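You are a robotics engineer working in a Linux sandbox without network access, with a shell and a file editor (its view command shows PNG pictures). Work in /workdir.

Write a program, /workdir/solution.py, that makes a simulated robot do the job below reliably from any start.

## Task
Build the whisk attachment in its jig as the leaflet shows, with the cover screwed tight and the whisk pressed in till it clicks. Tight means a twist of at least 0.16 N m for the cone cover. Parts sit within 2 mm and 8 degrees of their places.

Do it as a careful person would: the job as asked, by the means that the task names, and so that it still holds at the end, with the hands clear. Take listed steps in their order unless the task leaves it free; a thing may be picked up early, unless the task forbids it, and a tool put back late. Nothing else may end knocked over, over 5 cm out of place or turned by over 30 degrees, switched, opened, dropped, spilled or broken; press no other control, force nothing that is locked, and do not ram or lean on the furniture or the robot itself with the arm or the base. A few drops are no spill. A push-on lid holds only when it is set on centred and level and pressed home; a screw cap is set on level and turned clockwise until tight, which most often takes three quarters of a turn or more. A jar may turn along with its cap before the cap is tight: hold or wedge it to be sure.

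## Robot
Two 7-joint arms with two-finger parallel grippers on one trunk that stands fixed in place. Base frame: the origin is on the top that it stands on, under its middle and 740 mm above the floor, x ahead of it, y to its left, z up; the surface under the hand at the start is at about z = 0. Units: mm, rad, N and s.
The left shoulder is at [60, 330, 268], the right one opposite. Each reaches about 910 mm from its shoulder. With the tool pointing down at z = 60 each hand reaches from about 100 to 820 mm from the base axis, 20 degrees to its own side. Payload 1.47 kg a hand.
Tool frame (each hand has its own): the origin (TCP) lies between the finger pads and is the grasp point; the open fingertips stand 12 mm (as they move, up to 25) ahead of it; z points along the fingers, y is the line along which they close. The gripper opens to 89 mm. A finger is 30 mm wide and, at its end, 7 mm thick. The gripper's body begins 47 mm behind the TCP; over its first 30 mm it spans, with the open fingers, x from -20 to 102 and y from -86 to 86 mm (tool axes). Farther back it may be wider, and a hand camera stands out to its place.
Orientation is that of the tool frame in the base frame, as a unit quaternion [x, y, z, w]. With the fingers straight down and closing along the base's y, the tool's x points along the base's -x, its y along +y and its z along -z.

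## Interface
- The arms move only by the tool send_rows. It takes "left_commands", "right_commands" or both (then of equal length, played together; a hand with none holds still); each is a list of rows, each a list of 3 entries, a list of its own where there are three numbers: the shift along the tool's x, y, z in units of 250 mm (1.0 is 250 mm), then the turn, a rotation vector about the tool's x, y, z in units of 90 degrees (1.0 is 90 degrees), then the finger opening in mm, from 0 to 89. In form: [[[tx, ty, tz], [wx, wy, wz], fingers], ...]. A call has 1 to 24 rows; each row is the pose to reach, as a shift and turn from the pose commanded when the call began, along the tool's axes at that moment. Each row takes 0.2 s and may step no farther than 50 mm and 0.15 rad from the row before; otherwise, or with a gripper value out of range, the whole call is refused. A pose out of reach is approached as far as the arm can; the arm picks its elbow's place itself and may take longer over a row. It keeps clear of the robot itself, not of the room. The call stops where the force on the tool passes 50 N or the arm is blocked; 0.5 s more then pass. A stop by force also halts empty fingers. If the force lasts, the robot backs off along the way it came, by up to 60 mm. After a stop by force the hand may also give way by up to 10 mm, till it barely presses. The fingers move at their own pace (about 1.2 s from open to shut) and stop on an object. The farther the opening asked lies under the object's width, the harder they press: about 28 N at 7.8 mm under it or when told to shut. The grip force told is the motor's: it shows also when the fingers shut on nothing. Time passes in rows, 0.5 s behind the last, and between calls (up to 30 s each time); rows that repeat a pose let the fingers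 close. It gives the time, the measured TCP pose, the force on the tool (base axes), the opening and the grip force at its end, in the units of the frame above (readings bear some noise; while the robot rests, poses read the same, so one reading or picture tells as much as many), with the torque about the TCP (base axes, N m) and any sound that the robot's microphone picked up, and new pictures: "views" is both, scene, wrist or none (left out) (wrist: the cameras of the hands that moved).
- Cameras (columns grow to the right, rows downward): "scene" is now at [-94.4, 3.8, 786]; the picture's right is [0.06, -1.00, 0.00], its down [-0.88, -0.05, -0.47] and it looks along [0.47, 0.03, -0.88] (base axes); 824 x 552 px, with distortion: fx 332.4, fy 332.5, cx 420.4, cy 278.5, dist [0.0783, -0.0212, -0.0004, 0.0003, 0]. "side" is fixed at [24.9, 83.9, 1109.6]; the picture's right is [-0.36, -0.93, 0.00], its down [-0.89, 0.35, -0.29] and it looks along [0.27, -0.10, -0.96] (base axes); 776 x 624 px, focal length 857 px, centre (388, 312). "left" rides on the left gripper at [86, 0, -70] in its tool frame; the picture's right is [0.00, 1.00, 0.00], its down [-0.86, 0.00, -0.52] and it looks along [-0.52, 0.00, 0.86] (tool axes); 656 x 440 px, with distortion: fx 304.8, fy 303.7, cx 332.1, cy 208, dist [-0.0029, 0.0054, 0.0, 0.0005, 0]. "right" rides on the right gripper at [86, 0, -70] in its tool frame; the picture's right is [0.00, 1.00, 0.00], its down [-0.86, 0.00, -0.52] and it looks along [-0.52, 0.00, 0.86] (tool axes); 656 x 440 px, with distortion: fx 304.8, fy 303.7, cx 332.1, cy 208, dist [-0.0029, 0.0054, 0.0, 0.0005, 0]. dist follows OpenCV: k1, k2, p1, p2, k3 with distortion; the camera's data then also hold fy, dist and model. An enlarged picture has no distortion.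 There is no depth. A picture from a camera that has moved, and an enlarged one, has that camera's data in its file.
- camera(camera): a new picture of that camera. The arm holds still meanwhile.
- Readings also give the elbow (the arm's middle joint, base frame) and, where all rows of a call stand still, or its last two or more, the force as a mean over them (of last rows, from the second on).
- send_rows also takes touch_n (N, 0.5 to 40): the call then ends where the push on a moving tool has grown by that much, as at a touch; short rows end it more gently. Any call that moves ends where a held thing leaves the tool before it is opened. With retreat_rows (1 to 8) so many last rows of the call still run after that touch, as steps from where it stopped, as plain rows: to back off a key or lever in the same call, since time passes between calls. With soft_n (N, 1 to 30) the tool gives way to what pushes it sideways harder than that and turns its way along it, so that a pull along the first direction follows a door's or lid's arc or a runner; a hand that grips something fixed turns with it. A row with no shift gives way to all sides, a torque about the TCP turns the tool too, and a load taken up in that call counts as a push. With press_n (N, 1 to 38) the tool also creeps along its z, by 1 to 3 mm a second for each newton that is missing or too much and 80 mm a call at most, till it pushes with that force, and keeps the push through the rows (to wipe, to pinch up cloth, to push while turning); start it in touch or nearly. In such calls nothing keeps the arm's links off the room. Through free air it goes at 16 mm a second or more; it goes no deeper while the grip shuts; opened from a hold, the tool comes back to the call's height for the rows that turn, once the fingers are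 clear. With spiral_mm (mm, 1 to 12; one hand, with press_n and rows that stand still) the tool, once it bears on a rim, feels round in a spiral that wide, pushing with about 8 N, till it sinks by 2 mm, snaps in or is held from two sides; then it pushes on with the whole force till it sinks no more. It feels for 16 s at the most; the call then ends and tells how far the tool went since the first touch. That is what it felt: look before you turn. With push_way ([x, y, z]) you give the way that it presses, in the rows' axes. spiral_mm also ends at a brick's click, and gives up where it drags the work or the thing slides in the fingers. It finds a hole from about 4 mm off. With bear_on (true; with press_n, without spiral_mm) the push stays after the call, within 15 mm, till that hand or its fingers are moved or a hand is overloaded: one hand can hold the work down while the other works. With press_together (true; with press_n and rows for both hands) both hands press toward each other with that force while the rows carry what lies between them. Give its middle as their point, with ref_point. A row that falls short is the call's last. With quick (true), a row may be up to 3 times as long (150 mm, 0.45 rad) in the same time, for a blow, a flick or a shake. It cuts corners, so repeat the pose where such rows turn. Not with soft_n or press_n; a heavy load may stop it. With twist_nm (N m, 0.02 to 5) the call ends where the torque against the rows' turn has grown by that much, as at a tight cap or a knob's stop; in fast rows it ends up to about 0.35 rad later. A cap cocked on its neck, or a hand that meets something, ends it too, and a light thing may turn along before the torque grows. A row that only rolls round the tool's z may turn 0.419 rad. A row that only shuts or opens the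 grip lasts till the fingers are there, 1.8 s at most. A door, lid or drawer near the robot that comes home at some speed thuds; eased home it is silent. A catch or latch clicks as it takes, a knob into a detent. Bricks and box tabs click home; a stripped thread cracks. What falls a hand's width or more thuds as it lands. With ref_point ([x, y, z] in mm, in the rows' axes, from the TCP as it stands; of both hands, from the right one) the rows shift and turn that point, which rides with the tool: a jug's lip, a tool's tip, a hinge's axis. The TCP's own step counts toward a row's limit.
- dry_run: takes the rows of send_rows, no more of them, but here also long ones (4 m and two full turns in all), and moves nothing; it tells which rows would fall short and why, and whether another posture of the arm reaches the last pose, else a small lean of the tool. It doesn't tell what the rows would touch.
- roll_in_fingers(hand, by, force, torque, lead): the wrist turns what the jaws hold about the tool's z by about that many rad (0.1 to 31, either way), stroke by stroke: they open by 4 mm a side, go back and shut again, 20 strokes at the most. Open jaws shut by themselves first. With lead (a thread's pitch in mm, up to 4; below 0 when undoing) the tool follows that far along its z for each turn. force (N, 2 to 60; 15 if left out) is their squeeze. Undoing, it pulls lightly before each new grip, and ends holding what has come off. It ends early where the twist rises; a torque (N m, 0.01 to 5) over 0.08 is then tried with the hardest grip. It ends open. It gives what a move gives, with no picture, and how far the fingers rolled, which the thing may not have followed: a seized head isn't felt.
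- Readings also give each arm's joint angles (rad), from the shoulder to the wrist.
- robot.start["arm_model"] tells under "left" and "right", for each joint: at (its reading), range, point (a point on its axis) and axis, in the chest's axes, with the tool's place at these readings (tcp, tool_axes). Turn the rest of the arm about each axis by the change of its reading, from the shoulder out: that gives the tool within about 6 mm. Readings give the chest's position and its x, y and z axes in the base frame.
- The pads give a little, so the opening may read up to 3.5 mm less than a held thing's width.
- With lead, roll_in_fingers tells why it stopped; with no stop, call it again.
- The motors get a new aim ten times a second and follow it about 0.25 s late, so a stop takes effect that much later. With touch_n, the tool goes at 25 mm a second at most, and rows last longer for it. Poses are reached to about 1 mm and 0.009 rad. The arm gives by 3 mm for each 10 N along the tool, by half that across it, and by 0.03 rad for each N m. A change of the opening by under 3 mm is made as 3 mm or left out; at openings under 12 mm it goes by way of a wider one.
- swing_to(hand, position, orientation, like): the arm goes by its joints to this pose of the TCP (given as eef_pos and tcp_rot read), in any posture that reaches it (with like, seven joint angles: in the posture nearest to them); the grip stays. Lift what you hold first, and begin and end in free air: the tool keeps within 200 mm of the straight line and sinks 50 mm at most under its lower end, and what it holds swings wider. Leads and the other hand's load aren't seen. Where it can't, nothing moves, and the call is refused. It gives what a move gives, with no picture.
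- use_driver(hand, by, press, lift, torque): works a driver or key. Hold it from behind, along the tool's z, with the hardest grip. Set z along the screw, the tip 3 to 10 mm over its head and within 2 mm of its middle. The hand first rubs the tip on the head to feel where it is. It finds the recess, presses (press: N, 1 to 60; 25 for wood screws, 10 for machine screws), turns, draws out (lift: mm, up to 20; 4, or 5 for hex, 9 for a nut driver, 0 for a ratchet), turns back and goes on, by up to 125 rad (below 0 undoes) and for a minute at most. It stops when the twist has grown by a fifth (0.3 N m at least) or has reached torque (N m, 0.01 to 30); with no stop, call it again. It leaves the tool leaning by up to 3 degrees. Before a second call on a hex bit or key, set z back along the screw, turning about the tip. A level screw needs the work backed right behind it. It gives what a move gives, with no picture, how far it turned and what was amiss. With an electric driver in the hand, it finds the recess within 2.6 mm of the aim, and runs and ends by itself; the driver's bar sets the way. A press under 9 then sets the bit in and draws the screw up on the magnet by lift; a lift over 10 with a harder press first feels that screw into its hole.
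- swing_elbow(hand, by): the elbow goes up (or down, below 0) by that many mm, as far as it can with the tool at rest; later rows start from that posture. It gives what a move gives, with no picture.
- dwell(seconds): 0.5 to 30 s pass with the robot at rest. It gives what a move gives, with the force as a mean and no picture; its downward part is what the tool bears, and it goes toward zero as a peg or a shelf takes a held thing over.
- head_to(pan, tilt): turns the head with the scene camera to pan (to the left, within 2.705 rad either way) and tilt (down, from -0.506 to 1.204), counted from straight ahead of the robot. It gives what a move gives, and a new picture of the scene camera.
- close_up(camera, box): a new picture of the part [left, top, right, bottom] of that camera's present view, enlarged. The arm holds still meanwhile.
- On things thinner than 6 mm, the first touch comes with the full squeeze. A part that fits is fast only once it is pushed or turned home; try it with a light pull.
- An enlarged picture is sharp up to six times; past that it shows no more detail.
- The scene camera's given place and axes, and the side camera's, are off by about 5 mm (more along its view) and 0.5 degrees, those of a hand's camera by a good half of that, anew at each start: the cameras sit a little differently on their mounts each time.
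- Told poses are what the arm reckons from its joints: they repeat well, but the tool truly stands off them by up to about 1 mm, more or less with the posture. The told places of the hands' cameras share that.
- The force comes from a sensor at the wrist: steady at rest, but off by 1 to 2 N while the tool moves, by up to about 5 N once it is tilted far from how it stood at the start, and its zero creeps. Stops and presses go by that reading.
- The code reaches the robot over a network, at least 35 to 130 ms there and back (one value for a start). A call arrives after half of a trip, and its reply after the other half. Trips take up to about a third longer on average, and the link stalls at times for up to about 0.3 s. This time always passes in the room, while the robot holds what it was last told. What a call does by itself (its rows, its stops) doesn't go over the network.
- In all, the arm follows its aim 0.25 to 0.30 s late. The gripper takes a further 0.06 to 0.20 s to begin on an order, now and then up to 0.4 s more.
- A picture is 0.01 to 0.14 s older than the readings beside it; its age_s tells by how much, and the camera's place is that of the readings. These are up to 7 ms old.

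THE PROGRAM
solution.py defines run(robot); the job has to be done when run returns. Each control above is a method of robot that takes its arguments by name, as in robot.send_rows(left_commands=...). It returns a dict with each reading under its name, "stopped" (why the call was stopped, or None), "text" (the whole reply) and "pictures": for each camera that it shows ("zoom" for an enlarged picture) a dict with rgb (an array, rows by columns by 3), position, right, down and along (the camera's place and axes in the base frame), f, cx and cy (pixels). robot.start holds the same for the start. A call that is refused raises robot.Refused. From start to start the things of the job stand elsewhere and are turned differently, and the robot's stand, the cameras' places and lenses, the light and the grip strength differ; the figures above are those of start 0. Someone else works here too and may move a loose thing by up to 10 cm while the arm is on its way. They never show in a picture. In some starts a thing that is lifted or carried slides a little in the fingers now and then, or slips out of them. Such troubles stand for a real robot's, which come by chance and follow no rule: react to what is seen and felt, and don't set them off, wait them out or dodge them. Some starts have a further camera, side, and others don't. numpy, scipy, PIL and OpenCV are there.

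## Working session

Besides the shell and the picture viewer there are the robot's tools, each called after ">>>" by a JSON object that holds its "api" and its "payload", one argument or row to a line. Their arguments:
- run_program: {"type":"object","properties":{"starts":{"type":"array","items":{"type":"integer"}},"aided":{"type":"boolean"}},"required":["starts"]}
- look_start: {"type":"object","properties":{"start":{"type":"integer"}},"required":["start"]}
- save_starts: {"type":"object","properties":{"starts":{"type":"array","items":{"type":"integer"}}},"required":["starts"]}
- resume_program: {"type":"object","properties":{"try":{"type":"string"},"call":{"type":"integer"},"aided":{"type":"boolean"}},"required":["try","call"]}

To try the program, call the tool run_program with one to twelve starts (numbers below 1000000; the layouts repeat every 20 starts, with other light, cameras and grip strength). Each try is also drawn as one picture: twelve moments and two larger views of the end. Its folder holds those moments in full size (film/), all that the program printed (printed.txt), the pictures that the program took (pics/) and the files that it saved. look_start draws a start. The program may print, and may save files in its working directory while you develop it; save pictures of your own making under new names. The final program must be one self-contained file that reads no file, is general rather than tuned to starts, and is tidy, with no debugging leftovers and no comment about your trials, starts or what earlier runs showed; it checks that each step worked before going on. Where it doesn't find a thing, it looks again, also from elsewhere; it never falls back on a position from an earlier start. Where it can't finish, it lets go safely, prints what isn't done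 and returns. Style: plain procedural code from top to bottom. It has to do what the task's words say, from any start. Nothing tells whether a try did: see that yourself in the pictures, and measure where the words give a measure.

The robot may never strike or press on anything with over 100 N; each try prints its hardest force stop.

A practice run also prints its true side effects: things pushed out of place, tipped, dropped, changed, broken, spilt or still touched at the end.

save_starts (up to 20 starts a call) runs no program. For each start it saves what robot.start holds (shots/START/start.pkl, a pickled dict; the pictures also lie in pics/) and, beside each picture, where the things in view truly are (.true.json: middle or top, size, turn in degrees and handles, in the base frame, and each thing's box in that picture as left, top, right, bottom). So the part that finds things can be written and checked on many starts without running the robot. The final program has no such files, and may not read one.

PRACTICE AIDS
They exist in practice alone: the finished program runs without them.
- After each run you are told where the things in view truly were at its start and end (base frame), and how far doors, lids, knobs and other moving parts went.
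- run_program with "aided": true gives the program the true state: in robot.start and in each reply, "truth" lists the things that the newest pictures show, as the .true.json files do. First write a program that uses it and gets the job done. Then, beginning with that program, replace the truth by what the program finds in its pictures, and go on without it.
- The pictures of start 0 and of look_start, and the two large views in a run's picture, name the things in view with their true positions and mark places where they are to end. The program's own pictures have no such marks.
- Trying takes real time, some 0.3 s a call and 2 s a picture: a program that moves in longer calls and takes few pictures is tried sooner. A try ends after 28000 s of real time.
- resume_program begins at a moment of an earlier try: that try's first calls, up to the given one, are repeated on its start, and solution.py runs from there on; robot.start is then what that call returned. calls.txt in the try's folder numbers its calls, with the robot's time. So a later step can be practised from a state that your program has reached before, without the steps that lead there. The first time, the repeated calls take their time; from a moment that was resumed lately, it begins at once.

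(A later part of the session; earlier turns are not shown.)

```bash
cd /workdir; head -c 29000 dev/src/60_steps.py
```

```text
# ---------------------------------------------------------------- taking things and putting them down

STEEPEST_LEAN = 1.2


def held_pose(hand):
    """Where the held part is now."""
    (position, axes), (offset, rotation) = measured_frame(hand), state[hand]["held"]["pose"]
    return position + axes @ offset, axes @ rotation


def note_held(hand, name, pose):
    position, axes = measured_frame(hand)
    state[hand]["held"] = dict(name=name, pose=((pose[0] - position) @ axes, axes.T @ pose[1]),
                               width=reading(hand, "width"))
    state["last had"][name] = position


def carrying(hand, position, yaw, lean):
    """The hand's pose that brings the middle of the held part's underside to position."""
    pose = np.array([0, 0, 0, yaw, lean])
    return np.r_[position - tool_axes(pose) @ state[hand]["held"]["pose"][0], yaw, lean]


def upright_lean(hand):
    """The lean at which the held part stands upright."""
    axis = state[hand]["held"]["pose"][1][:, 2]
    return np.arctan2(axis[0], -axis[2])


def sideways_yaws(hand, point):
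    """Yaws at which the wrist stays high while the fingers lean far over."""
    return azimuth(hand, point) + SIDE[hand] * np.radians([115, 95, 75, 135])


def whisk_yaws(hand):
    """The yaws at which this hand has room to hold the whisk upright over the jig."""
    spot = state["jig"][0]
    poses = [np.r_[spot + spin(yaw) @ [20, 0, 100], yaw, 1.45] for yaw in sideways_yaws(hand, spot)]
    return [pose[3] for pose in poses
            if arm_room(hand, pose) > 20 and clearance(hand_points(pose, 40), state["furniture"]) > 20]


def grasp_pose(thing, waist, yaw, lean, blocks):
    """Where the hand takes the thing, and how far it had to keep over that for the bench and what lies low on it.
    A fallen thing is taken at the fingers' far edge, so that it can be set on its foot."""
    (height, width), pose = waist, np.array([0, 0, 0, yaw, lean])
    point, tip = along(thing["pose"], height), tip_reach(width)
    if upright(thing["pose"]):
        pad = [np.clip(-30 * lean, -13, 10), 0, tip]
    elif thing["name"] == "whisk":
        pad = [-4, 0, tip - 4 - width / 5]
    else:
        pad = [min(height, 11) - 15, 0, tip - min(7, 2 + width / 5)]
    pose[:3] = point - tool_axes(pose) @ pad
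    low = blocks[blocks[:, 3] < point[2] + 1]
    lift = max(0, lift_needed(np.vstack([hand_points(pose, width + more) for more in (0, 14)]), low, 1) + 1.4)
    return raised(pose, lift), lift


def most_lift(thing, width):
    """How far over the best grasp the fingers still hold the thing."""
    return 2.5 if upright(thing["pose"]) else min(6, width / 5) + 2 * (thing["name"] == "whisk")


def grasp_choices(thing):
    """The ways to take the thing, the best first."""
    name, axis, choices = thing["name"], thing["pose"][1][:, 2], []
    waists = [(PARTS[name]["hold"], PARTS[name]["width"])] if upright(thing["pose"]) else PARTS[name]["waists"]
    leans = {0: 0, -0.2: 60, -0.4: 65, 0.4: 70, -0.7: 75, 0.7: 80, 0.95: 90, 1.2: 95}
    if not upright(thing["pose"]) and name != "whisk":
        leans = {-0.45: 0, -0.3: 20, -0.15: 40, 0: 60, 0.4: 150, 0.8: 200}
    for (rank, waist), hand in itertools.product(enumerate(waists), SIDE):
        spot, width, blocks = along(thing["pose"], waist[0]), waist[1], obstacles(but=thing)
        blocks = blocks[gaps(spot[None], blocks)[0] < 260]
        toll = (np.linalg.norm(spot[:2] - SHOULDER[hand]) / 10 + 40 * rank ** 2
                + 150 * (name == "whisk" and not whisk_yaws(hand)))
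        yaws = wrist_yaws(hand, spot, azimuth(nearer_hand(spot), spot), TURN / 20)
        if askew(thing["pose"]):
            yaws = wrist_yaws(hand, spot, bearing_of(-axis), TURN / 2)
        ways = list(itertools.product(yaws, leans.items()))
        if not askew(thing["pose"]):
            ways += [(azimuth(hand, spot), (lean, 95)) for lean in (0.95, STEEPEST_LEAN)]
        for yaw, (lean, price) in ways:
            pose, lift = grasp_pose(thing, waist, yaw, lean, blocks)
            room, backwards = arm_room(hand, pose), lying(thing["pose"]) and spin(yaw)[:, 0] @ axis > 0
            if room < 0 or lift > most_lift(thing, width):
                continue
            for opening, squeeze in ((width + 14, 0), (width + 7, 10)):
                gap = min(clearance(hand_points(pose, wide), blocks) for wide in (opening, width))
                cost = (toll + price + squeeze + 4 * max(0, 10 - gap) + 500 * (gap < 1.5) + 200 * backwards
                        + max(0, 40 - room) + 8 * max(0, 10 - room) + 4 * abs(yaw - easy_yaw(hand, state["jig"][0])))
                choices.append(dict(cost=cost, gap=gap, hand=hand, pose=pose, opening=opening, waist=waist))
    return sorted(choices, key=lambda choice: choice["cost"])


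def choose_grasp(robot, thing):
    refusals = sum(len(state[hand]["out of reach"]) for hand in SIDE)
    for choice in grasp_choices(thing):
        hand, pose = choice["hand"], choice["pose"]
        if sum(len(state[hand]["out of reach"]) for hand in SIDE) > refusals + 40:
            break
        park(robot, OTHER[hand])
        if in_reach(robot, hand, pose, choice["opening"]):
            return hand, pose, choice["opening"], choice["waist"]
    state["looked in vain"].append((thing["name"], middle_of(thing["name"], thing["pose"])))
    raise Trouble(f"no hand reaches the {thing['name']}")


def part_view(robot, hand, name, pose, margin):
    """A picture from the hand of the place where a part should be, with the fitted parts that may hide it."""
    part = PARTS[name]
    span = min(part["height"], 90)
    view = hand_view(robot, hand, along(pose, span / 2), part["radius"] + 0.3 * span + margin)
    view["solids"] = [(thing["name"], thing["pose"]) for thing in state["fitted"] if thing["pose"] is not pose
                      and np.linalg.norm(thing["pose"][0][:2] - pose[0][:2]) < 80]
    return view


def inspect(robot, hand, thing):
    """Measures the loose thing from close by, standing or not."""
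    name, spot = thing["name"], middle_of(thing["name"], thing["pose"])
    view = part_view(robot, hand, name, thing["pose"], 14)
    if name == "whisk":
        merit, pose = search_whisk(view, spot, bearing_of(thing["pose"][1][:, 2]), obstacles(but=thing))
        pose, _ = fit(view, name, pose, rise=1, lean=0.01)
    else:
        floor = spot[2] - middle_of(name, resting(name, 0 * spot, 0, QUARTER - tilt(thing["pose"][1])))[2]
        merit, pose = search_closely(view, name, [np.r_[spot[:2], floor * (floor > 3)]], 14)
    if merit < 0.5:
        state["looked in vain"].append((name, spot))
        raise Trouble(f"the {name} isn't where it was seen")
    thing["pose"] = pose


def grip(robot, hand, name, found, height, width):
    """Shuts the fingers on the part, which they draw into their middle."""
    send(robot, hand, still(PARTS[name].get("grip", SHUT)))
    if not width - 4 < reading(hand, "width") < width + 8:
        let_go(robot, hand)
        raise Trouble(f"the fingers didn't shut on the {name}")
    position, axes = measured_frame(hand)
    note_held(hand, name, (found[0] + axes[:, 1] * ((position - along(found, height)) @ axes[:, 1]), found[1]))


def let_go(robot, hand):
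    """Opens the fingers a little and lifts them off."""
    state[hand]["held"] = None
    send(robot, hand, still(min(reading(hand, "width") + 4.5, OPEN)))
    move(robot, hand, [raised(here(hand), 8)], step=8)
    send(robot, hand, still(min(reading(hand, "width") + 5, OPEN), 1))


def take(robot, thing):
    """Takes the loose thing, after a look from close by.  Gives the hand that holds it."""
    name = thing["name"]
    for _ in range(3):
        hand, pose, opening, waist = choose_grasp(robot, thing)
        top, before = discs(name, thing["pose"])[:, 3].max(), thing["pose"][1][:, 2]
        hover = raised(pose, top + 24 - hand_points(pose, opening)[:, 2].min())
        travel(robot, hand, lifted_clear(hand, hover, opening, 10), opening)
        inspect(robot, hand, thing)
        axis, blocks = thing["pose"][1][:, 2], obstacles(but=thing)
        turn = askew(thing["pose"]) * wrap(bearing_of(-axis) - pose[3], TURN / 2)
        pose, lift = grasp_pose(thing, waist, pose[3] + turn, pose[4], blocks)
        if (axis @ before > 0.93 and abs(turn) < 0.4 and lift < most_lift(thing, waist[1]) + 1
                and clearance(hand_points(pose, opening), blocks) > 0):
            break
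    else:
        raise Trouble(f"the fingers have no room at the {name}")
    near = raised(pose, min(top, pose[2] + 10) + 5 - hand_points(pose, opening)[:, 2].min())
    near = lifted_clear(hand, near, opening, 3)
    stopped = (move(robot, hand, [np.r_[pose[:2], here(hand)[2] - 8, pose[3:]], near], step=20)
               or move(robot, hand, [pose], step=5, touch_n=4))
    if stopped and here(hand)[2] > pose[2] + 2:
        raise Trouble(f"the fingers met something on the way to the {name}")
    grip(robot, hand, name, thing["pose"], *waist)
    state.update(loose=[other for other in state["loose"] if other is not thing], untouched=False)
    return hand


def check_held(robot, hand):
    """Measures how the part sits in the fingers, where it may have slid or tipped."""
    name, guess = state[hand]["held"]["name"], held_pose(hand)
    part, across = PARTS[name], measured_frame(hand)[1][:, 1]
    view = dict(part_view(robot, hand, name, guess, 7), solids=[])
    squeeze = ("grip" in part) * (1 - (reading(hand, "width") + 0.35) / part["width"])
    squash = np.eye(3) - squeeze * np.outer(across, across)
    rise, tries = {"seal": 0.01, "whisk": 0.6}.get(name, 2), []
    for tip in (0, -0.2, 0.2, -0.45, 0.45):
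        position, rotation = nudged(guess, np.r_[0, 0, 0, tip * across], min(part["height"] / 2, 26))
        pose, share = locate(view, name, (position, squash @ rotation), 8 if tries else 4, rise, 0.03)
        tries.append((share, pose))
        if share > (0.55 if name == "whisk" else 0.68):
            break
    share, (position, rotation) = max(tries, key=first)
    if share < 0.45:
        raise Trouble(f"the {name} isn't to be seen in the fingers")
    u, _, v = np.linalg.svd(np.linalg.inv(squash) @ rotation)
    note_held(hand, name, (position, u @ v))
    if name == "whisk":
        offset, rotation = state[hand]["held"]["pose"]
        level = Rotation.align_vectors([rotation[:, 2] * [1, 0, 1]], [rotation[:, 2]])[0].as_matrix()
        state[hand]["held"]["pose"] = (offset * [1, 0, 1], level @ rotation)


def free_place(robot, hand):
    """The hand's pose for setting the held part down near by, clear of all else and as upright as can be.
    The whisk stays lying; what was taken from its far end is turned round."""
    held, blocks, jig = state[hand]["held"], obstacles(), state["jig"][0]
    width, lean = reading(hand, "width"), upright_lean(hand)
    backwards = -2.2 < lean < -0.8
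    if held["name"] == "whisk":
        lean -= np.sign(lean) * (QUARTER - 0.125)
    else:
        lean = 0 if backwards else min(lean + TURN * (lean < -0.8), STEEPEST_LEAN)
    wanted = SHOULDER[OTHER[hand]] if held["name"] == "whisk" and not whisk_yaws(hand) else here(hand)[:2]
    spots = [np.array([x, y, 0.0]) for x in range(160, 580, 25) for y in range(-475, 500, 25)]
    spots.sort(key=lambda spot: np.linalg.norm(spot[:2] - wanted) + 0.5 * np.linalg.norm(spot - jig)
               - 2 * gaps(spot[None], tall_furniture()).min(initial=170))
    for margin, room in ((40, 75), (22, 40)):
        for spot in spots:
            for yaw in sideways_yaws(hand, spot)[1:3] + SIDE[hand] * np.pi * backwards:
                pose = carrying(hand, spot, yaw, lean)
                rotation = tool_axes(pose) @ held["pose"][1]
                own = discs(held["name"], (spot, rotation))
                columns, rows = np.clip(map_cells(own), 0, [1399, 839]).T
                if (state["plain"][rows, columns] - own[:, 2]).min() < 8 or apart(own, blocks) < margin:
                    continue
                pose = raised(pose, -hand_points(pose, width, held)[:, 2].min())
                if (min(arm_room(hand, pose), arm_room(hand, np.r_[spot[:2], 40, yaw, 0])) > room
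                        and trunk_room(hand_points(pose, width, held)) > margin
                        and clearance(hand_points(pose, width + 10), blocks) > margin / 2
                        and in_reach(robot, hand, pose, state[hand]["opening"])):
                    return pose
    raise Trouble(f"there is no room to put the {held['name']} down")


def put_down(robot, hand):
    """Sets the held part down on a free piece of the bench."""
    name = state[hand]["held"]["name"]
    move(robot, hand, [lifted_clear(hand, here(hand), reading(hand, "width"), 6)], step=6)
    goal = free_place(robot, hand)
    travel(robot, hand, raised(goal, 14))
    fingertips = hand_points(goal, reading(hand, "width"))[:, 2].min()
    move(robot, hand, [raised(goal, -3 - fingertips)], step=2.5, touch_n=3)
    pose = held_pose(hand)
    spot, turn = middle_of(name, pose), bearing_of(pose[1][:, 2])
    let_go(robot, hand)
    if name == "whisk":
        pose = lying_whisk(spot, turn, 0, obstacles())
    else:
        pose = resting(name, spot * [1, 1, 0], turn, QUARTER if pose[1][2, 2] > 0.6 else 0)
    state["loose"].append(dict(name=name, pose=pose))


# ---------------------------------------------------------------- fitting the parts

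THREAD_LEAD = 3.0
TIGHT = 0.23


def note_fitted(name, pose):
    state["fitted"].append(dict(name=name, pose=pose))
    state["last had"].pop(name, None)


def last_fitted(name):
    return [thing for thing in state["fitted"] if thing["name"] == name][-1]


def mates(name):
    """The fitted parts that a part's place is told from."""
    names = {"cup": [], "bush": ["cup"], "sun pinion": ["bush"], "carrier": ["bush"],
             "planet": ["sun pinion", "carrier"], "ring gear": ["planet"], "spindle": ["planet"]}.get(name, ["spindle"])
    return [thing for thing in state["fitted"] if thing["name"] in names]


def measure_mates(robot, hand):
    """Measures anew, in one picture, what the held part is to go on."""
    held = state[hand]["held"]
    things, jig = mates(held["name"]), state[hand]["jig"]
    if not things:
        view = dict(hand_view(robot, hand, jig[0], 70), solids=[(held["name"], held_pose(hand))])
        pose, share = locate(view, "jig", jig, 2)
        state[hand]["jig"] = pose if share > 0.5 else jig
        return
    top = along(things[0]["pose"], PARTS[things[0]["name"]]["height"] * 0.7)
    view = hand_view(robot, hand, np.r_[jig[0][:2], top[2]], 34)
    for thing in things:
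        view["solids"] = [(other["name"], other["pose"]) for other in state["fitted"] if other is not thing]
        view["solids"].append((held["name"], held_pose(hand)))
        guess = (np.r_[thing["pose"][0][:2], PARTS[thing["name"]]["seat"]], spin(heading(thing["pose"][1])))
        pose, share = locate(view, thing["name"], guess, 3, rise=1.5)
        if share > 0.35:
            thing["pose"] = pose


def mean_angle(angles, folds):
    return np.angle(np.exp(1j * folds * np.array(angles)).sum()) / folds


def place_of(hand, name):
    """Where the part goes: the middle of its underside, and the heading it needs (None, if any will do)."""
    jig, seat = state[hand]["jig"], PARTS[name]["seat"]
    if name == "cup":
        return np.r_[jig[0][:2], seat], heading(jig[1]) + QUARTER
    poses = [thing["pose"] for thing in mates(name)]
    if name == "planet":
        sun, carrier = poses
        taken = [thing["pose"][0][:2] for thing in state["fitted"] if thing["name"] == "planet"]
        pins = [(carrier[0] + carrier[1] @ spot)[:2] for spot in PIN_SPOTS]
        pin = min((pin for pin in pins if all(np.linalg.norm(pin - spot) > 8 for spot in taken)),
                  key=lambda pin: abs(wrap(bearing_of(pin - carrier[0][:2]) - heading(jig[1]) - 1)))
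        return np.r_[pin, seat], 2 * bearing_of(pin - sun[0][:2]) - heading(sun[1]) + TURN / 24
    middle = np.mean([along(pose, PARTS[thing["name"]]["height"]) for pose, thing in zip(poses, mates(name))], 0)
    angles = [bearing_of(pose[0] - middle) for pose in poses]
    turn = None
    if name == "ring gear":
        turn = mean_angle([angle + (heading(pose[1]) - angle) / 3 for angle, pose in zip(angles, poses)], 36)
    if name == "spindle":
        turn = mean_angle(angles, 3)
    return np.r_[middle[:2], seat], turn


def fitting_yaw(hand, name, spot, turn, near):
    """The hand's yaw for fitting the held part, as near as can be to the given one."""
    if turn is None:
        return near
    now = heading(tool_axes([0, 0, 0, 0, upright_lean(hand)]) @ state[hand]["held"]["pose"][1])
    yaws = wrist_yaws(hand, spot, turn - now, TURN / PARTS[name]["folds"])
    if name == "planet":
        slant = np.abs(wrap(yaws - bearing_of(spot - last_fitted("carrier")["pose"][0]), TURN / 2))
        yaws = yaws[np.abs(slant - np.radians(50)) <= np.radians(15.1)]
    return yaws[np.abs(yaws - near).argmin()]


def line_up(robot, hand, turned):
    """Brings the held part beside its place, measures both, and takes it over the place.  The hand stands so much
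    turned from its easiest yaw.  Gives its pose with the part seated."""
    name, width = state[hand]["held"]["name"], reading(hand, "width")
    spot, turn = place_of(hand, name)
    yaw = fitting_yaw(hand, name, spot, turn, easy_yaw(hand, spot) + SIDE[hand] * turned)
    back = spin(yaw) @ [max(35, PARTS[name]["radius"] + 16), 0, 0]
    look = carrying(hand, np.r_[spot[:2], stack_top() + 12] + back, yaw, 0)
    travel(robot, hand, lifted_clear(hand, look, width, 6))
    check_held(robot, hand)
    if abs(upright_lean(hand)) > 0.2:
        raise Trouble(f"the {name} has tipped in the fingers")
    measure_mates(robot, hand)
    spot, turn = place_of(hand, name)
    lean = upright_lean(hand) if abs(upright_lean(hand)) > 0.06 else 0
    seated = carrying(hand, spot, fitting_yaw(hand, name, spot, turn, yaw), lean)
    over = raised(seated, stack_top() + 4 - spot[2])
    stopped = move(robot, hand, [np.r_[over[:2], here(hand)[2], over[3:]], over], step=20, rest=2)
    if stopped:
        raise Trouble(stopped)
    return seated


def lower(robot, hand, seated):
    """Lowers the held part into its place, feeling for the way in where it catches.  Says whether it went in."""
    part = PARTS[state[hand]["held"]["name"]]
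    goal = raised(seated, part.get("release", part["seat"] - 1.5) - part["seat"])
    depth = seated[2] + part.get("release", part.get("thread", part["seat"])) - part["seat"] + 1.8
    move(robot, hand, [goal], step=3, touch_n=7)
    if here(hand)[2] > depth:
        send(robot, hand, still(state[hand]["opening"], 4), press_n=8, spiral_mm=2)
    if here(hand)[2] > depth:
        move(robot, hand, [np.r_[here(hand)[:2], goal[2:]]], step=3, touch_n=7)
    return here(hand)[2] <= depth


def look_at_fitted(robot, hand, name, pose):
    """Looks with the empty hand, from a second side if need be, for the part at this pose on the jig.
    Gives where it is (None, if it isn't there) and whether that is its place."""
    top, seen = max(stack_top(), pose[0][2] + PARTS[name]["height"]), None
    nearest = here(hand)[3] if np.linalg.norm(here(hand)[:2] - pose[0][:2]) < 60 else easy_yaw(hand, pose[0])
    for yaw in (nearest, nearest + np.sign(easy_yaw(hand, pose[0]) + SIDE[hand] - nearest)):
        look = np.r_[pose[0][:2], top + 40, yaw, 0] + np.r_[spin(yaw) @ [38, 0, 0], 0, 0]
        if np.linalg.norm(here(hand)[:2] - pose[0][:2]) < 60:
            move(robot, hand, [raised(here(hand), look[2] - here(hand)[2]), look], step=25, rest=2)
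        else:
            travel(robot, hand, look, OPEN)
        view = part_view(robot, hand, name, pose, 6)
        for rise in (0, 5):
            found, share = locate(view, name, (pose[0] + rise * UP, pose[1]), 3, rise=3, lean=0.03)
            if share > 0.5 and abs(found[0][2] - pose[0][2] - 0.6) < 2 and tilt(found[1]) < 0.11:
                return found, True
            if share > 0.6:
                seen = found
    return seen, False


def press_seal(robot, hand):
    """Pushes the seal down the spindle with a fingertip on either side of it, from further sides where it sticks."""
    seal, spindle, opening = PARTS["seal"], last_fitted("spindle"), 14.5
    spot = along(spindle["pose"], PARTS["spindle"]["height"])
    for yaw in here(hand)[3] + SIDE[hand] * QUARTER * np.array([0, 1, 0.5, 1.5, 1]):
        home = np.r_[spot[:2], seal["seat"] + seal["height"] + tip_reach(opening), yaw, 0]
        move(robot, hand, [raised(here(hand), home[2] + 17 - here(hand)[2])], step=10)
        move(robot, hand, [raised(home, 17)], opening, rest=3)
        move(robot, hand, [raised(home, -2.5)], step=2, touch_n=10)
        if here(hand)[2] < home[2] + 2:
            break
    move(robot, hand, [raised(here(hand), 10)], step=5)
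    send(robot, hand, still(30))


def fit_part(robot, hand):
    """Fits the held part and checks that it sits; where it doesn't, it is taken up and tried from another side."""
    name = state[hand]["held"]["name"]
    part = PARTS[name]
    for turned in (0, 0.7, -0.6, 1.4):
        seated = line_up(robot, hand, turned)
        if lower(robot, hand, seated):
            released, (position, rotation) = here(hand), held_pose(hand)
            height = position[2] if name == "cover" else part["seat"]
            let_go(robot, hand)
            if name == "seal":
                press_seal(robot, hand)
            found, sits = look_at_fitted(robot, hand, name, (np.r_[position[:2], height], spin(heading(rotation))))
            if sits:
                note_fitted(name, found)
                return
            if found is None:
                raise Trouble(f"the {name} isn't in its place")
            again = np.r_[found[0] + released[:3] - position, released[3:]]
            move(robot, hand, [np.r_[again[:2], here(hand)[2], again[3:]]], part["width"] + 7, step=20, rest=2)
            move(robot, hand, [again], step=4, touch_n=3)
            grip(robot, hand, name, found, part["hold"], part["width"])
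        move(robot, hand, [lifted_clear(hand, here(hand), reading(hand, "width"), 6)], step=5)
    raise Trouble(f"the {name} doesn't go in")


def sits_already(robot, name):
    """Whether a part that isn't on the bench has got into its place."""
    hand = nearer_hand(state["jig"][0])
    spot, turn = place_of(hand, name)
    park(robot, OTHER[hand])
    found, sits = look_at_fitted(robot, hand, name, (np.r_[spot[:2], PARTS[name].get("thread", spot[2])], spin(turn or 0)))
    if sits:
        note_fitted(name, found)
    return sits


def twist_on(robot, hand, zero):
    """Turns the held cover on in small steps while the twist is rising.  Says whether it got tight."""
    for _ in range(5):
        roll(robot, hand, 0.08, 0.04, SHUT, press_n=5)
        if reading(hand, "wrist_torque")[2] - zero >= TIGHT:
            return True
    return False


def screw_cover(robot):
    """Turns the cover clockwise, stroke by stroke, until it is tight, and looks whether it is down."""
    hand = min(SIDE, key=lambda hand: np.linalg.norm(here(hand)[:2] - state["jig"][0][:2]))
    cover, part = last_fitted("cover"), PARTS["cover"]
    spot, opening, tight = cover["pose"][0], part["width"] + 9, False
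    start = azimuth(hand, spot) + np.radians(168 * SIDE[hand] + 145)
    park(robot, OTHER[hand])
    for stroke in range(8):
        height = max(part["seat"], part["thread"] - THREAD_LEAD * state["turned"] / TURN)
        pose = np.r_[spot[:2], height + part["hold"] + tip_reach(part["width"]), start, 0]
        if stroke:
            move(robot, hand, [np.r_[pose[:3], here(hand)[3], 0]], opening)
            roll(robot, hand, here(hand)[3] - start, 0.41, opening)
        else:
            travel(robot, hand, raised(pose, 50), opening)
        if move(robot, hand, [pose], step=5, touch_n=4, rest=1) and here(hand)[2] > pose[2] + 2:
            raise Trouble("the fingers met something on the way to the cover")
        zero = reading(hand, "wrist_torque")[2]
        send(robot, hand, still(SHUT))
        angle, rate = (5.0, 0.4) if state["turned"] < 6 else (3.5, 0.15)
        stopped = roll(robot, hand, angle, rate, SHUT, press_n=5, twist_nm=0.15)
        tight = (stopped or reading(hand, "wrist_torque")[2] - zero > 0.1) and twist_on(robot, hand, zero)
        state["turned"] += start - here(hand)[3]
        send(robot, hand, still(opening))
        if tight:
            break
    found, sits = look_at_fitted(robot, hand, "cover", (np.r_[spot[:2], part["seat"]], np.eye(3)))
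    if not (tight and sits):
        raise Trouble("the cover isn't screwed down tight")
    cover["pose"], state["tight"] = found, True


def press(robot, hand, force):
    """Pushes straight down with that force.  Says whether a click was heard."""
    way = (-UP @ measured_frame(hand)[1]).tolist()
    send(robot, hand, still(state[hand]["opening"], 6), press_n=force, push_way=way)
    return any(sound in str(state["readings"].get("heard")) for sound in ("snap", "click"))


def insert_whisk(robot, hand):
    """Stands the held whisk in the spindle and presses on it until it clicks, or slides in the fingers."""
    spot = place_of(hand, "whisk")[0]
    for yaw in whisk_yaws(hand):
        beside = np.r_[spot[:2], stack_top() + 10] + spin(yaw) @ [45, 55 * SIDE[hand], 0]
        look = carrying(hand, beside, yaw, upright_lean(hand))
        if in_reach(robot, hand, look, SHUT):
            break
    else:
        raise Trouble("the hand can't hold the whisk over the spindle")
    for _ in range(3):
        travel(robot, hand, look)
        check_held(robot, hand)
        if not 1.1 < upright_lean(hand) < 1.7:
            raise Trouble("the whisk has tipped in the fingers")
        measure_mates(robot, hand)
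        seated = carrying(hand, place_of(hand, "whisk")[0], yaw, upright_lean(hand))
        move(robot, hand, [raised(seated, 22), raised(seated, 15)], step=20, rest=2)
        move(robot, hand, [raised(seated, -4)], step=2, touch_n=3)
        if here(hand)[2] > seated[2] + 5:
            way = (-UP @ measured_frame(hand)[1]).tolist()
            send(robot, hand, still(SHUT, 4), press_n=8, spiral_mm=3, push_way=way)
            move(robot, hand, [np.r_[here(hand)[:2], seated[2] - 4, seated[3:]]], step=2, touch_n=3)
        if here(hand)[2] < seated[2] + 5:
            break
        move(robot, hand, [raised(here(hand), 12)], step=4)
    else:
        raise Trouble("the whisk doesn't go in")
    touching, (position, rotation) = here(hand), held_pose(hand)
    for force in (14, 20, 23, 26, 30):
        state["clicked"] = press(robot, hand, force)
        if state["clicked"] or here(hand)[2] < touching[2] - 4:
            break
    pose = (np.r_[position[:2], PARTS["whisk"]["seat"]], spin(heading(rotation)))
    state["fitted"].append(dict(name="whisk", pose=pose))
    state[hand]["held"] = None
    move(robot, hand, [np.r_[touching[:2], here(hand)[2] + 1, touching[3:]]], 40, rest=3)
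    move(robot, hand, [here(hand) - np.r_[75 * tool_axes(here(hand))[:, 2], 0, 0]], step=15, rest=2)
    found, share = locate(part_view(robot, hand, "whisk", pose, 4), "whisk", pose, 3, rise=3, lean=0.03)
    if share < 0.5 or abs(found[0][2] - pose[0][2]) > 4 or tilt(found[1]) > 0.12:
        state["fitted"].pop()
        state["clicked"] = False
        raise Trouble("the whisk doesn't stand in the spindle")
    last_fitted("whisk")["pose"] = found


def press_whisk_from_above(robot):
    """Takes the top of the whisk's balloon between the fingertips and presses on it until it clicks."""
    hand = min(SIDE, key=lambda hand: np.linalg.norm(here(hand)[:2] - state["jig"][0][:2]))
    spot = place_of(hand, "whisk")[0]
    top = np.r_[spot + UP * (PARTS["whisk"]["height"] + tip_reach(16)), easy_yaw(hand, spot), 0]
    park(robot, OTHER[hand])
    travel(robot, hand, raised(top, 15), 16)
    move(robot, hand, [raised(top, -12)], step=2, touch_n=3)
    state["clicked"] = any(press(robot, hand, force) for force in (14, 22, 28, 34))
    move(robot, hand, [raised(top, 25)], step=5)
    if not state["clicked"]:
        raise Trouble("the whisk didn't click")
```

```bash
cd /workdir; tail -c +29001 dev/src/60_steps.py; cat dev/src/70_job.py
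```

```text
# ---------------------------------------------------------------- the job

MOST_TROUBLES = 14


def begin(robot):
    state.clear()
    state.update({"readings": robot.start, "jig": None, "pan": 0.0, "furniture": np.zeros((0, 4)), "loose": [],
                  "fitted": [], "looked in vain": [], "surveyed": False, "whisk moved": False, "turned": 0.0,
                  "untouched": False, "last had": {}, "tight": False, "clicked": False})
    for hand in SIDE:
        picture = robot.start["pictures"][hand]
        state[hand] = dict(yaw=0.0, opening=OPEN, mount=np.zeros(6), jig=None, held=None,
                           size=np.array(picture["rgb"].shape[1::-1], float),
                           lens=dict(focal=np.full(2, picture["f"]), centre=np.array([picture["cx"], picture["cy"]])))
        state[hand]["out of reach"] = []


def in_the_way(thing):
    """A loose thing that has to be put aside before this one is taken, if there is one."""
    others = [(other, discs(other["name"], other["pose"])) for other in state["loose"] if other is not thing]
    own = discs(thing["name"], thing["pose"])
    for other, blocks in others:
        if apart(blocks, np.array([[*state["jig"][0][:2], 58, 0]])) < 0:
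            return other
        if other["name"] == "whisk" and apart(blocks, own) < 15:
            return other
    choices = grasp_choices(thing)
    if others and (not choices or choices[0]["gap"] < 1.5):
        gap, nearest = min(((apart(blocks, own), other) for other, blocks in others), key=first)
        return nearest if gap < 40 else None
    return None


def seek(robot, name):
    """Looks for a part that the head's camera didn't show: in its place, where it was lost, on the jig, all round,
    and under the whisk."""
    if name in state["last had"] and name != "whisk":
        if sits_already(robot, name) or any(look_closely(robot, name, centre)
                                            for centre in (state["jig"][0], state["last had"][name])):
            return
    if look_around(robot, name):
        return
    if state["whisk moved"] or not loose_ones("whisk"):
        raise Trouble(f"the {name} is nowhere to be seen")
    put_down(robot, take(robot, loose_ones("whisk")[0]))
    state["whisk moved"] = True


def next_part(robot, name):
    """Fits the next part, or sets down anew what is in its way or wasn't taken as fitting needs."""
    thing = min(loose_ones(name), key=lambda thing: np.linalg.norm(thing["pose"][0] - state["jig"][0]))
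    blocker = in_the_way(thing)
    hand = take(robot, blocker or thing)
    lean = upright_lean(hand)
    if not blocker and name != "whisk" and abs(lean) < 0.12:
        fit_part(robot, hand)
    elif not blocker and name == "whisk" and 1.3 < lean < 1.65 and reading(hand, "width") < 20 and whisk_yaws(hand):
        insert_whisk(robot, hand)
    else:
        put_down(robot, hand)


def next_step(robot):
    for hand in SIDE:
        if state[hand]["held"]:
            put_down(robot, hand)
    wanted = ORDER[len(state["fitted"]):][:1]
    if not state["surveyed"] or (wanted and not loose_ones(wanted[0]) and not state["untouched"]):
        survey(robot)
    if len(state["fitted"]) > ORDER.index("cover") and not state["tight"]:
        screw_cover(robot)
    elif not wanted:
        press_whisk_from_above(robot)
    elif loose_ones(wanted[0]):
        next_part(robot, wanted[0])
    else:
        seek(robot, wanted[0])


def finish(robot):
    """Lets go of what a hand still holds, takes both hands clear and says what isn't done."""
    for hand in SIDE:
        try:
            if state[hand]["held"]:
                put_down(robot, hand)
        except (Trouble, robot.Refused):
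            move(robot, hand, [raised(here(hand), -here(hand)[2])], step=8, touch_n=3)
            let_go(robot, hand)
        try:
            park(robot, hand)
        except (Trouble, robot.Refused) as trouble:
            print(f"The {hand} hand isn't parked: {trouble}")
    undone = ([f"fit the {name}" for name in ORDER[len(state["fitted"]):]]
              + ["screw the cover tight"] * (not state["tight"]) + ["click the whisk in"] * (not state["clicked"]))
    print("Not done: " + ", ".join(undone) if undone else "Done: the cover is tight and the whisk has clicked in.")


def work(robot):
    troubles = 0
    for _ in range(60):
        if state["clicked"] or troubles == MOST_TROUBLES:
            break
        try:
            next_step(robot)
        except (Trouble, robot.Refused) as trouble:
            print(f"Looking again: {trouble}")
            troubles += 1
            state["surveyed"] = False
    finish(robot)


def run(robot):
    begin(robot)
    work(robot)
```

```bash
cd /workdir; cat dev/debug.py dev/drops.py dev/build.py dev/t_scene.py dev/x10.py dev/x11.py
```

```text
# ======== dev wrapper
import pickle, time, base64, traceback
_log = open('log.txt', 'w', buffering=1); _n = [0]; _rec = []; _quiet = [0]
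def L(*a):
    print(f'[{_n[0]}]', *[np.round(x, 2).tolist() if isinstance(x, (np.ndarray, float)) else x for x in a], file=_log)
def P_(pose): return ' '.join(f'{v:.1f}' for v in pose[0]) + f" y{np.degrees(bearing_of(pose[1][:, 2]) if lying(pose) else heading(pose[1])):.1f} t{np.degrees(tilt(pose[1])):.1f}"
class _Rob:
    def __init__(s, r): s._r = r; s.start = r.start; s.Refused = r.Refused
    def __getattr__(s, k):
        def f(**kw):
            _n[0] += 1
            try: r = (k == 'send_rows' and '_inject' in globals() and _inject(s._r, kw)) or getattr(s._r, k)(**kw)
            except s.Refused as e:
                L('REFUSED', k, str(e)[:300]); raise
            if k == 'dry_run': L('dry', r['text'][:200].replace('hand would fall short','').replace('no clear posture reaches the last pose from here','NP'))
            elif k not in ('close_up', 'camera'):
                h = kw.get('hand') or ('left' if 'left_commands' in kw else 'right')
                extra = [l for l in r['text'].split('\n') if not l.startswith(('time_s', 'left_', 'right_', 'chest', 'head pan')) and 'joints allow' not in l]
                extra = ' | '.join(extra).replace("the force on the tool changed by as much as was asked; the commanded pose now lies on the row's line, as far along as the tool got", 'TOUCH')
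                m = measured_pose_of(r, h)
                L(k[:4], h[0], r['time_s'], *r[h + '_eef_pos'], m, 'F', *r[h + '_wrist_force'], 'T', r[h + '_wrist_torque'][2], 'q', *[round(x, 1) for x in r[h + '_joint angles']], 'g', r[h + '_grasp_force'], 'w', r[h + '_width'], ' '.join(f'{a[:5]}={b}' for a, b in kw.items() if isinstance(b, (int, float))), extra)
            return r
        return f
def measured_pose_of(r, h):
    a = Rotation.from_quat(r[h + '_tcp_rot']).as_matrix()
    return f"y{np.degrees(np.arctan2(-a[0,1],a[1,1])):.1f} l{np.degrees(np.arctan2(a[2,0],-a[2,2])):.1f}"
_make_view = make_view
def make_view(picture, position=None):
    v = _make_view(picture, position); v['call'] = _n[0]; return v
_k = [0]
def _show(view, name, pose, out, share, a=(), k={}, tag='fit'):
    _k[0] += 1
    L('  ' + tag, _k[0], name, P_(out), 's', float(share))
    im = view['rgb'][:, :, ::-1].copy()
    e = seen_edges(view, name, out)
    if len(e):
        for u, v in project(view, e[:, :3] @ out[1].T + out[0]): cv2.circle(im, (int(u * 8), int(v * 8)), 6, (0, 255, 0), -1, cv2.LINE_AA, 3)
    cv2.putText(im, f'{_k[0]} c{_n[0]} {name} {share:.2f}', (100, 20), 0, 0.6, (0, 255, 255), 2)
    cv2.imwrite(f'fit{_k[0]:03d}.jpg', im)
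    _rec.append(dict(k=_k[0], name=name, pose=pose, out=out, share=share, a=a, kw=k, view={q: view[q] for q in ('eye', 'axes', 'focal', 'centre', 'call', 'fingers', 'solids', 'bench') if q in view}))
_fit = fit
def fit(view, name, pose, *a, **k):
    out, share = _fit(view, name, pose, *a, **k)
    if not _quiet[0] and view['rgb'].shape[1] < 2000: _show(view, name, pose, out, share, a, k)
    return out, share
_search = search
def search(view, name, spot, radius, slant):
    _quiet[0] += 1
    try: merit, pose = _search(view, name, spot, radius, slant)
    finally: _quiet[0] -= 1
    if view['rgb'].shape[1] < 2000: _show(view, name, pose, pose, merit, (spot, radius, slant), {}, 'srch')
    return merit, pose
_search_whisk = search_whisk
def search_whisk(view, *a):
    merit, pose = _search_whisk(view, *a)
    if view['rgb'].shape[1] < 2000: L('  srchw', P_(pose), float(merit))
    return merit, pose
_note_parts = note_parts
def note_parts(view, flat, free):
    t0 = time.process_time(); had = len(state['loose'])
    _note_parts(view, flat, free)
    im = view['rgb'][:, :, ::-1].copy()
    for t in state['loose']:
        e = seen_edges(view, t['name'], t['pose'])
        for u, v in project(view, e[:, :3] @ t['pose'][1].T + t['pose'][0]): cv2.circle(im, (int(u * 8), int(v * 8)), 5, (0, 255, 0), -1, cv2.LINE_AA, 3)
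        cv2.putText(im, t['name'], tuple(int(x) for x in project(view, t['pose'][0]) + [15, 25]), 0, 0.7, (0, 255, 255), 2)
    cv2.imwrite(f'wide{_n[0]:04d}.jpg', im, [1, 80])
    pickle.dump(dict({q: w for q, w in view.items() if q not in ('image', 'fields')}, state={k: v for k, v in state.items() if k not in ('readings', 'plain')}, had=had), open(f'wide{_n[0]:04d}.pkl', 'wb'))
    L('NOTED', f'{time.process_time() - t0:.0f}s', '; '.join(f"{t['name']} {t['pose'][0][0]:.0f} {t['pose'][0][1]:.0f}" + ('' if upright(t['pose']) else f" T{np.degrees(tilt(t['pose'][1])):.0f}") for t in state['loose'][had:]), 'MISSING', missing_parts())
def _traced(name):
    inner = globals()[name]
    def outer(*a, **k):
        L('>>', name, *[x['name'] if isinstance(x, dict) else x for x in a[1:] if isinstance(x, (str, dict, float, int))])
        return inner(*a, **k)
    globals()[name] = outer
for _f in 'survey look_around look_closely press_seal take put_down line_up screw_cover insert_whisk press_whisk_from_above sits_already finish'.split(): _traced(_f)
def mark(tag):
    L('MARK', tag)
    pickle.dump({k: ({q: w for q, w in v.items() if q != 'pictures'} if k == 'readings' else np.uint8(np.minimum(v, 255)) if k == 'plain' else v) for k, v in state.items()}, open(f'state_{_n[0]}.pkl', 'wb'))
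_next_step = next_step; _stuck = []
class _GiveUp(Exception): pass
def next_step(robot):
    try: _next_step(robot)
    except (Trouble, robot.Refused) as e:
        L('TROUBLE', str(e)[:300]); mark('trouble'); _stuck.append(len(state['fitted']))
        if 'nowhere' in str(e) or _stuck[-5:] == _stuck[-1:] * 5: raise _GiveUp()
        raise
    mark(f"{len(state['fitted'])} fitted")
_run = run
def run(robot):
    r = _Rob(robot)
    try:
        if RESUME:
            import zlib
            state.update(pickle.loads(zlib.decompress(base64.b64decode(RESUME[1])))); _n[0] = RESUME[0]
            globals().get('resumed', work)(r)
        else:
            _run(r)
    except _GiveUp: print('GAVE UP')
    except Exception:
        L('CRASH', traceback.format_exc()); raise
    finally:
        pickle.dump(_rec, open('fits.pkl', 'wb'))
MOST_TROUBLES = 30

# ======== dev only: drops parts on purpose to exercise the recovery
_D = dict(rng=None, plan={}, gone=0.0, was=None)
def _inject(r, kw):
    hand = 'left' if 'left_commands' in kw else 'right'; rows = kw[hand + '_commands']; held = state[hand]['held']
    if _D['rng'] is None:
        _D['rng'] = np.random.default_rng(int(abs(np.sum(r.start['pictures']['scene']['rgb'].astype(int)))) + DROP_SEED)
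        _D['plan'] = {n: _D['rng'].uniform(*DROP_RANGE) for n in PARTS if _D['rng'].random() < DROP_P.get(n, DROP_P['*'])}
        L('PLAN', {k: round(v) for k, v in _D['plan'].items()})
    if not held: _D['gone'] = 0.0; return None
    if held['name'] not in _D['plan'] or 'press_n' in kw: return None
    pts = np.array([[0, 0, 0]] + [row[0] for row in rows]) * 250
    run = _D['gone'] + np.linalg.norm(np.diff(pts, axis=0), axis=1).cumsum()
    _D['gone'] = run[-1]
    if run[-1] < _D['plan'][held['name']]: return None
    k = int(np.argmax(run >= _D['plan'].pop(held['name'])))
    k = max(k - 1, 0)
    wide = min(float(reading(hand, 'width')) + 7, 89)
    new = rows[:k] + [[a, b, wide] for a, b, _ in (rows + rows[-1:] * 3)[k:min(k + 3, 24)]]
    r.send_rows(**{hand + '_commands': new}); _n[0] += 1
    out = r.send_rows(**{hand + '_commands': still(state[hand]['opening'])})
    L('DROPPED', held['name'], 'row', k, 'of', len(rows), out[hand + '_eef_pos'], 'w', out[hand + '_width'], out.get('heard'))
    if held['name'] != 'seal' and out[hand + '_width'] < 1.5: out['stopped'] = 'the held thing left the tool'
    return out
DROP_SEED, DROP_RANGE, DROP_P = 0, (55, 150), {'*': 0.45, 'sun pinion': 0.7}
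import sys,glob,base64,zlib
# build.py [extra.py ...] [--resume run call] [--final]
a=sys.argv[1:]
src=''.join(open(f).read() for f in sorted(glob.glob('/workdir/dev/src/*.py')))
if '--final' in a:
    open('/workdir/solution.py','w').write(src.rstrip()+'\n'); sys.exit()
res='None'
if '--resume' in a:
    i=a.index('--resume'); run,call=a[i+1],int(a[i+2]); del a[i:i+3]
    res=repr((call,base64.b64encode(zlib.compress(open(glob.glob(f'/workdir/runs/{run}*')[0]+f'/state_{call}.pkl','rb').read())).decode()))
open('/workdir/solution.py','w').write(src+''.join(open(f).read() for f in a)+f'\nRESUME = {res}\n'+open('/workdir/dev/debug.py').read())
import sys; sys.path.insert(0,'/workdir/dev'); from sv import *
import collections
sel=[int(a) for a in sys.argv[1:]]
for S,v in list(scenes('026*'))+list(scenes('029*')):
    if sel and S not in sel: continue
    t0=time.time(); T=[t for t in truth(S%20) if t['name'] in NAMES]
    state.clear(); state.update({'fitted':[],'loose':[],'looked in vain':[]}); state['jig']=find_jig(v); state['furniture'],flat,free=find_furniture(v,state['jig'])
    note_parts(v,flat,free); things=state['loose']
    def err(n,p): return min(np.linalg.norm(along(p,PARTS[n]['height']/2)[:2]-t['centre'][:2]) for t in T+[dict(name=k,centre=np.array([999.,999])) for k in NAMES] if NAMES[t['name']]==n)
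    bad=[(t['name'],along(t['pose'],0).round().tolist(),round(np.degrees(tilt(t['pose'][1])))) for t in things if err(t['name'],t['pose'])>24 or (t['name']!='whisk' and not upright(t['pose']))]
    print(S,round(time.time()-t0),'s bad',bad,'miss',missing_parts(),'furn',len(state['furniture']),flush=True)
    pickle.dump(dict(state,plain=cv2.distanceTransform(cv2.medianBlur(free * np.uint8((np.abs(flat.mean(2)) < 0.4) & (np.ptp(flat, axis=2) < 0.2)), 5), cv2.DIST_L2, 3)),open(f'/workdir/tmp/surv{S%20}.pkl','wb'))

def resumed(robot):
    state.setdefault("last had", {}); state.setdefault("untouched", False)
    for h in SIDE: state[h]["out of reach"] = []
    hand = take(robot, loose_ones("seal")[0]); part = PARTS["seal"]
    for off in ((-1.7, 0), (-2.3, 0), (1.7, 0), (0, 1.5), (0, 0), (-1.3, 1.0), (0, 0)):
        L('OFFSET', *off)
        seated = line_up(robot, hand, 0)
        seated[:2] += spin(seated[3])[:2, :2] @ off
        move(robot, hand, [np.r_[seated[:2], here(hand)[2], seated[3:]]], rest=2)
        L('lower', lower(robot, hand, seated))
        let_go(robot, hand)
        spot = place_of(hand, 'seal')[0]; yaw = here(hand)[3]
        found, sits = look_at_fitted(robot, hand, 'seal', (spot, np.eye(3))); L('SITS', sits)
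        if not sits:
            move(robot, hand, [np.r_[spot[:2], 128, yaw, 0]], rest=2)
            press_seal(robot, hand)
            found, sits = look_at_fitted(robot, hand, 'seal', (spot, np.eye(3))); L('SITS', sits)
        if not sits: return
        pose = np.r_[found[0][:2], part["seat"] + 2 + tip_reach(21), yaw, 0]
        move(robot, hand, [raised(pose, 25)], 30, rest=2)
        move(robot, hand, [pose], step=4, touch_n=3)
        grip(robot, hand, 'seal', (np.r_[found[0][:2], part["seat"]], found[1]), 2, 21)
        move(robot, hand, [raised(here(hand), 22)], step=3)

def resumed(robot):
    hand = 'right'; thing = loose_ones("sun pinion")[0]
    goal = state[hand]["out of reach"].pop(); L('goal', goal, 'elbow', reading(hand, 'elbow'))
    inspect(robot, hand, thing)
    high = raised(goal, 50)
    move(robot, hand, [high], rest=2); L('elbow', reading(hand, 'elbow'))
    q = reading(hand, 'joint angles'); like = [-SIDE[hand] * azimuth(hand, wrist_spot(high)), q[1], 0, q[3], 0, q[5], q[6]]
    try: swing(robot, hand, high, like)
    except robot.Refused: pass
    L('elbow', reading(hand, 'elbow'))
    move(robot, hand, [goal], rest=2); L('elbow', reading(hand, 'elbow'))
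    for lean in (1.2, 0.95, 1.4):
      for d in (0, -8, -14):
        pose, lift = grasp_pose(thing, (20, 15), goal[3] + np.radians(d), lean, obstacles(but=thing)); L(pose, lift)
        robot.dry_run(right_commands=rows_for(hand, path(here(hand), [pose], 10), 29))
    pose, lift = grasp_pose(thing, (20, 15), goal[3], goal[4], obstacles(but=thing)); L(pose, lift)
    move(robot, hand, [pose], step=5, touch_n=4); L('elbow', reading(hand, 'elbow'))
    grip(robot, hand, 'sun pinion', thing["pose"], 20, 15)
    state.update(loose=[other for other in state["loose"] if other is not thing], untouched=False)
    put_down(robot, hand)
    next_step(robot)
```

```bash
cd /workdir; export OMP_NUM_THREADS=1; time python dev/t_scene.py 2>&1 | tail -60
```

```text
23 16 s bad [] miss [] furn 769
24 16 s bad [] miss [] furn 769
27 15 s bad [] miss [] furn 769
28 18 s bad [('carrier', [252.0, 403.0, -0.0], 0)] miss [] furn 769
29 18 s bad [] miss [] furn 769
32 18 s bad [] miss [] furn 769
33 14 s bad [] miss [] furn 769
36 14 s bad [] miss [] furn 769
21 13 s bad [] miss [] furn 769
22 13 s bad [] miss [] furn 769
26 21 s bad [] miss [] furn 769
30 15 s bad [] miss [] furn 769
31 16 s bad [] miss [] furn 769
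34 77 s bad [('carrier', [84.0, 47.0, 18.0], 90)] miss ['planet'] furn 769
35 15 s bad [] miss [] furn 769
38 16 s bad [] miss [] furn 769
39 16 s bad [] miss [] furn 769
40 16 s bad [] miss [] furn 769
45 18 s bad [] miss [] furn 769
57 21 s bad [] miss ['bearing'] furn 769
real	6m30.653s
user	6m28.315s
sys	0m1.345s
```

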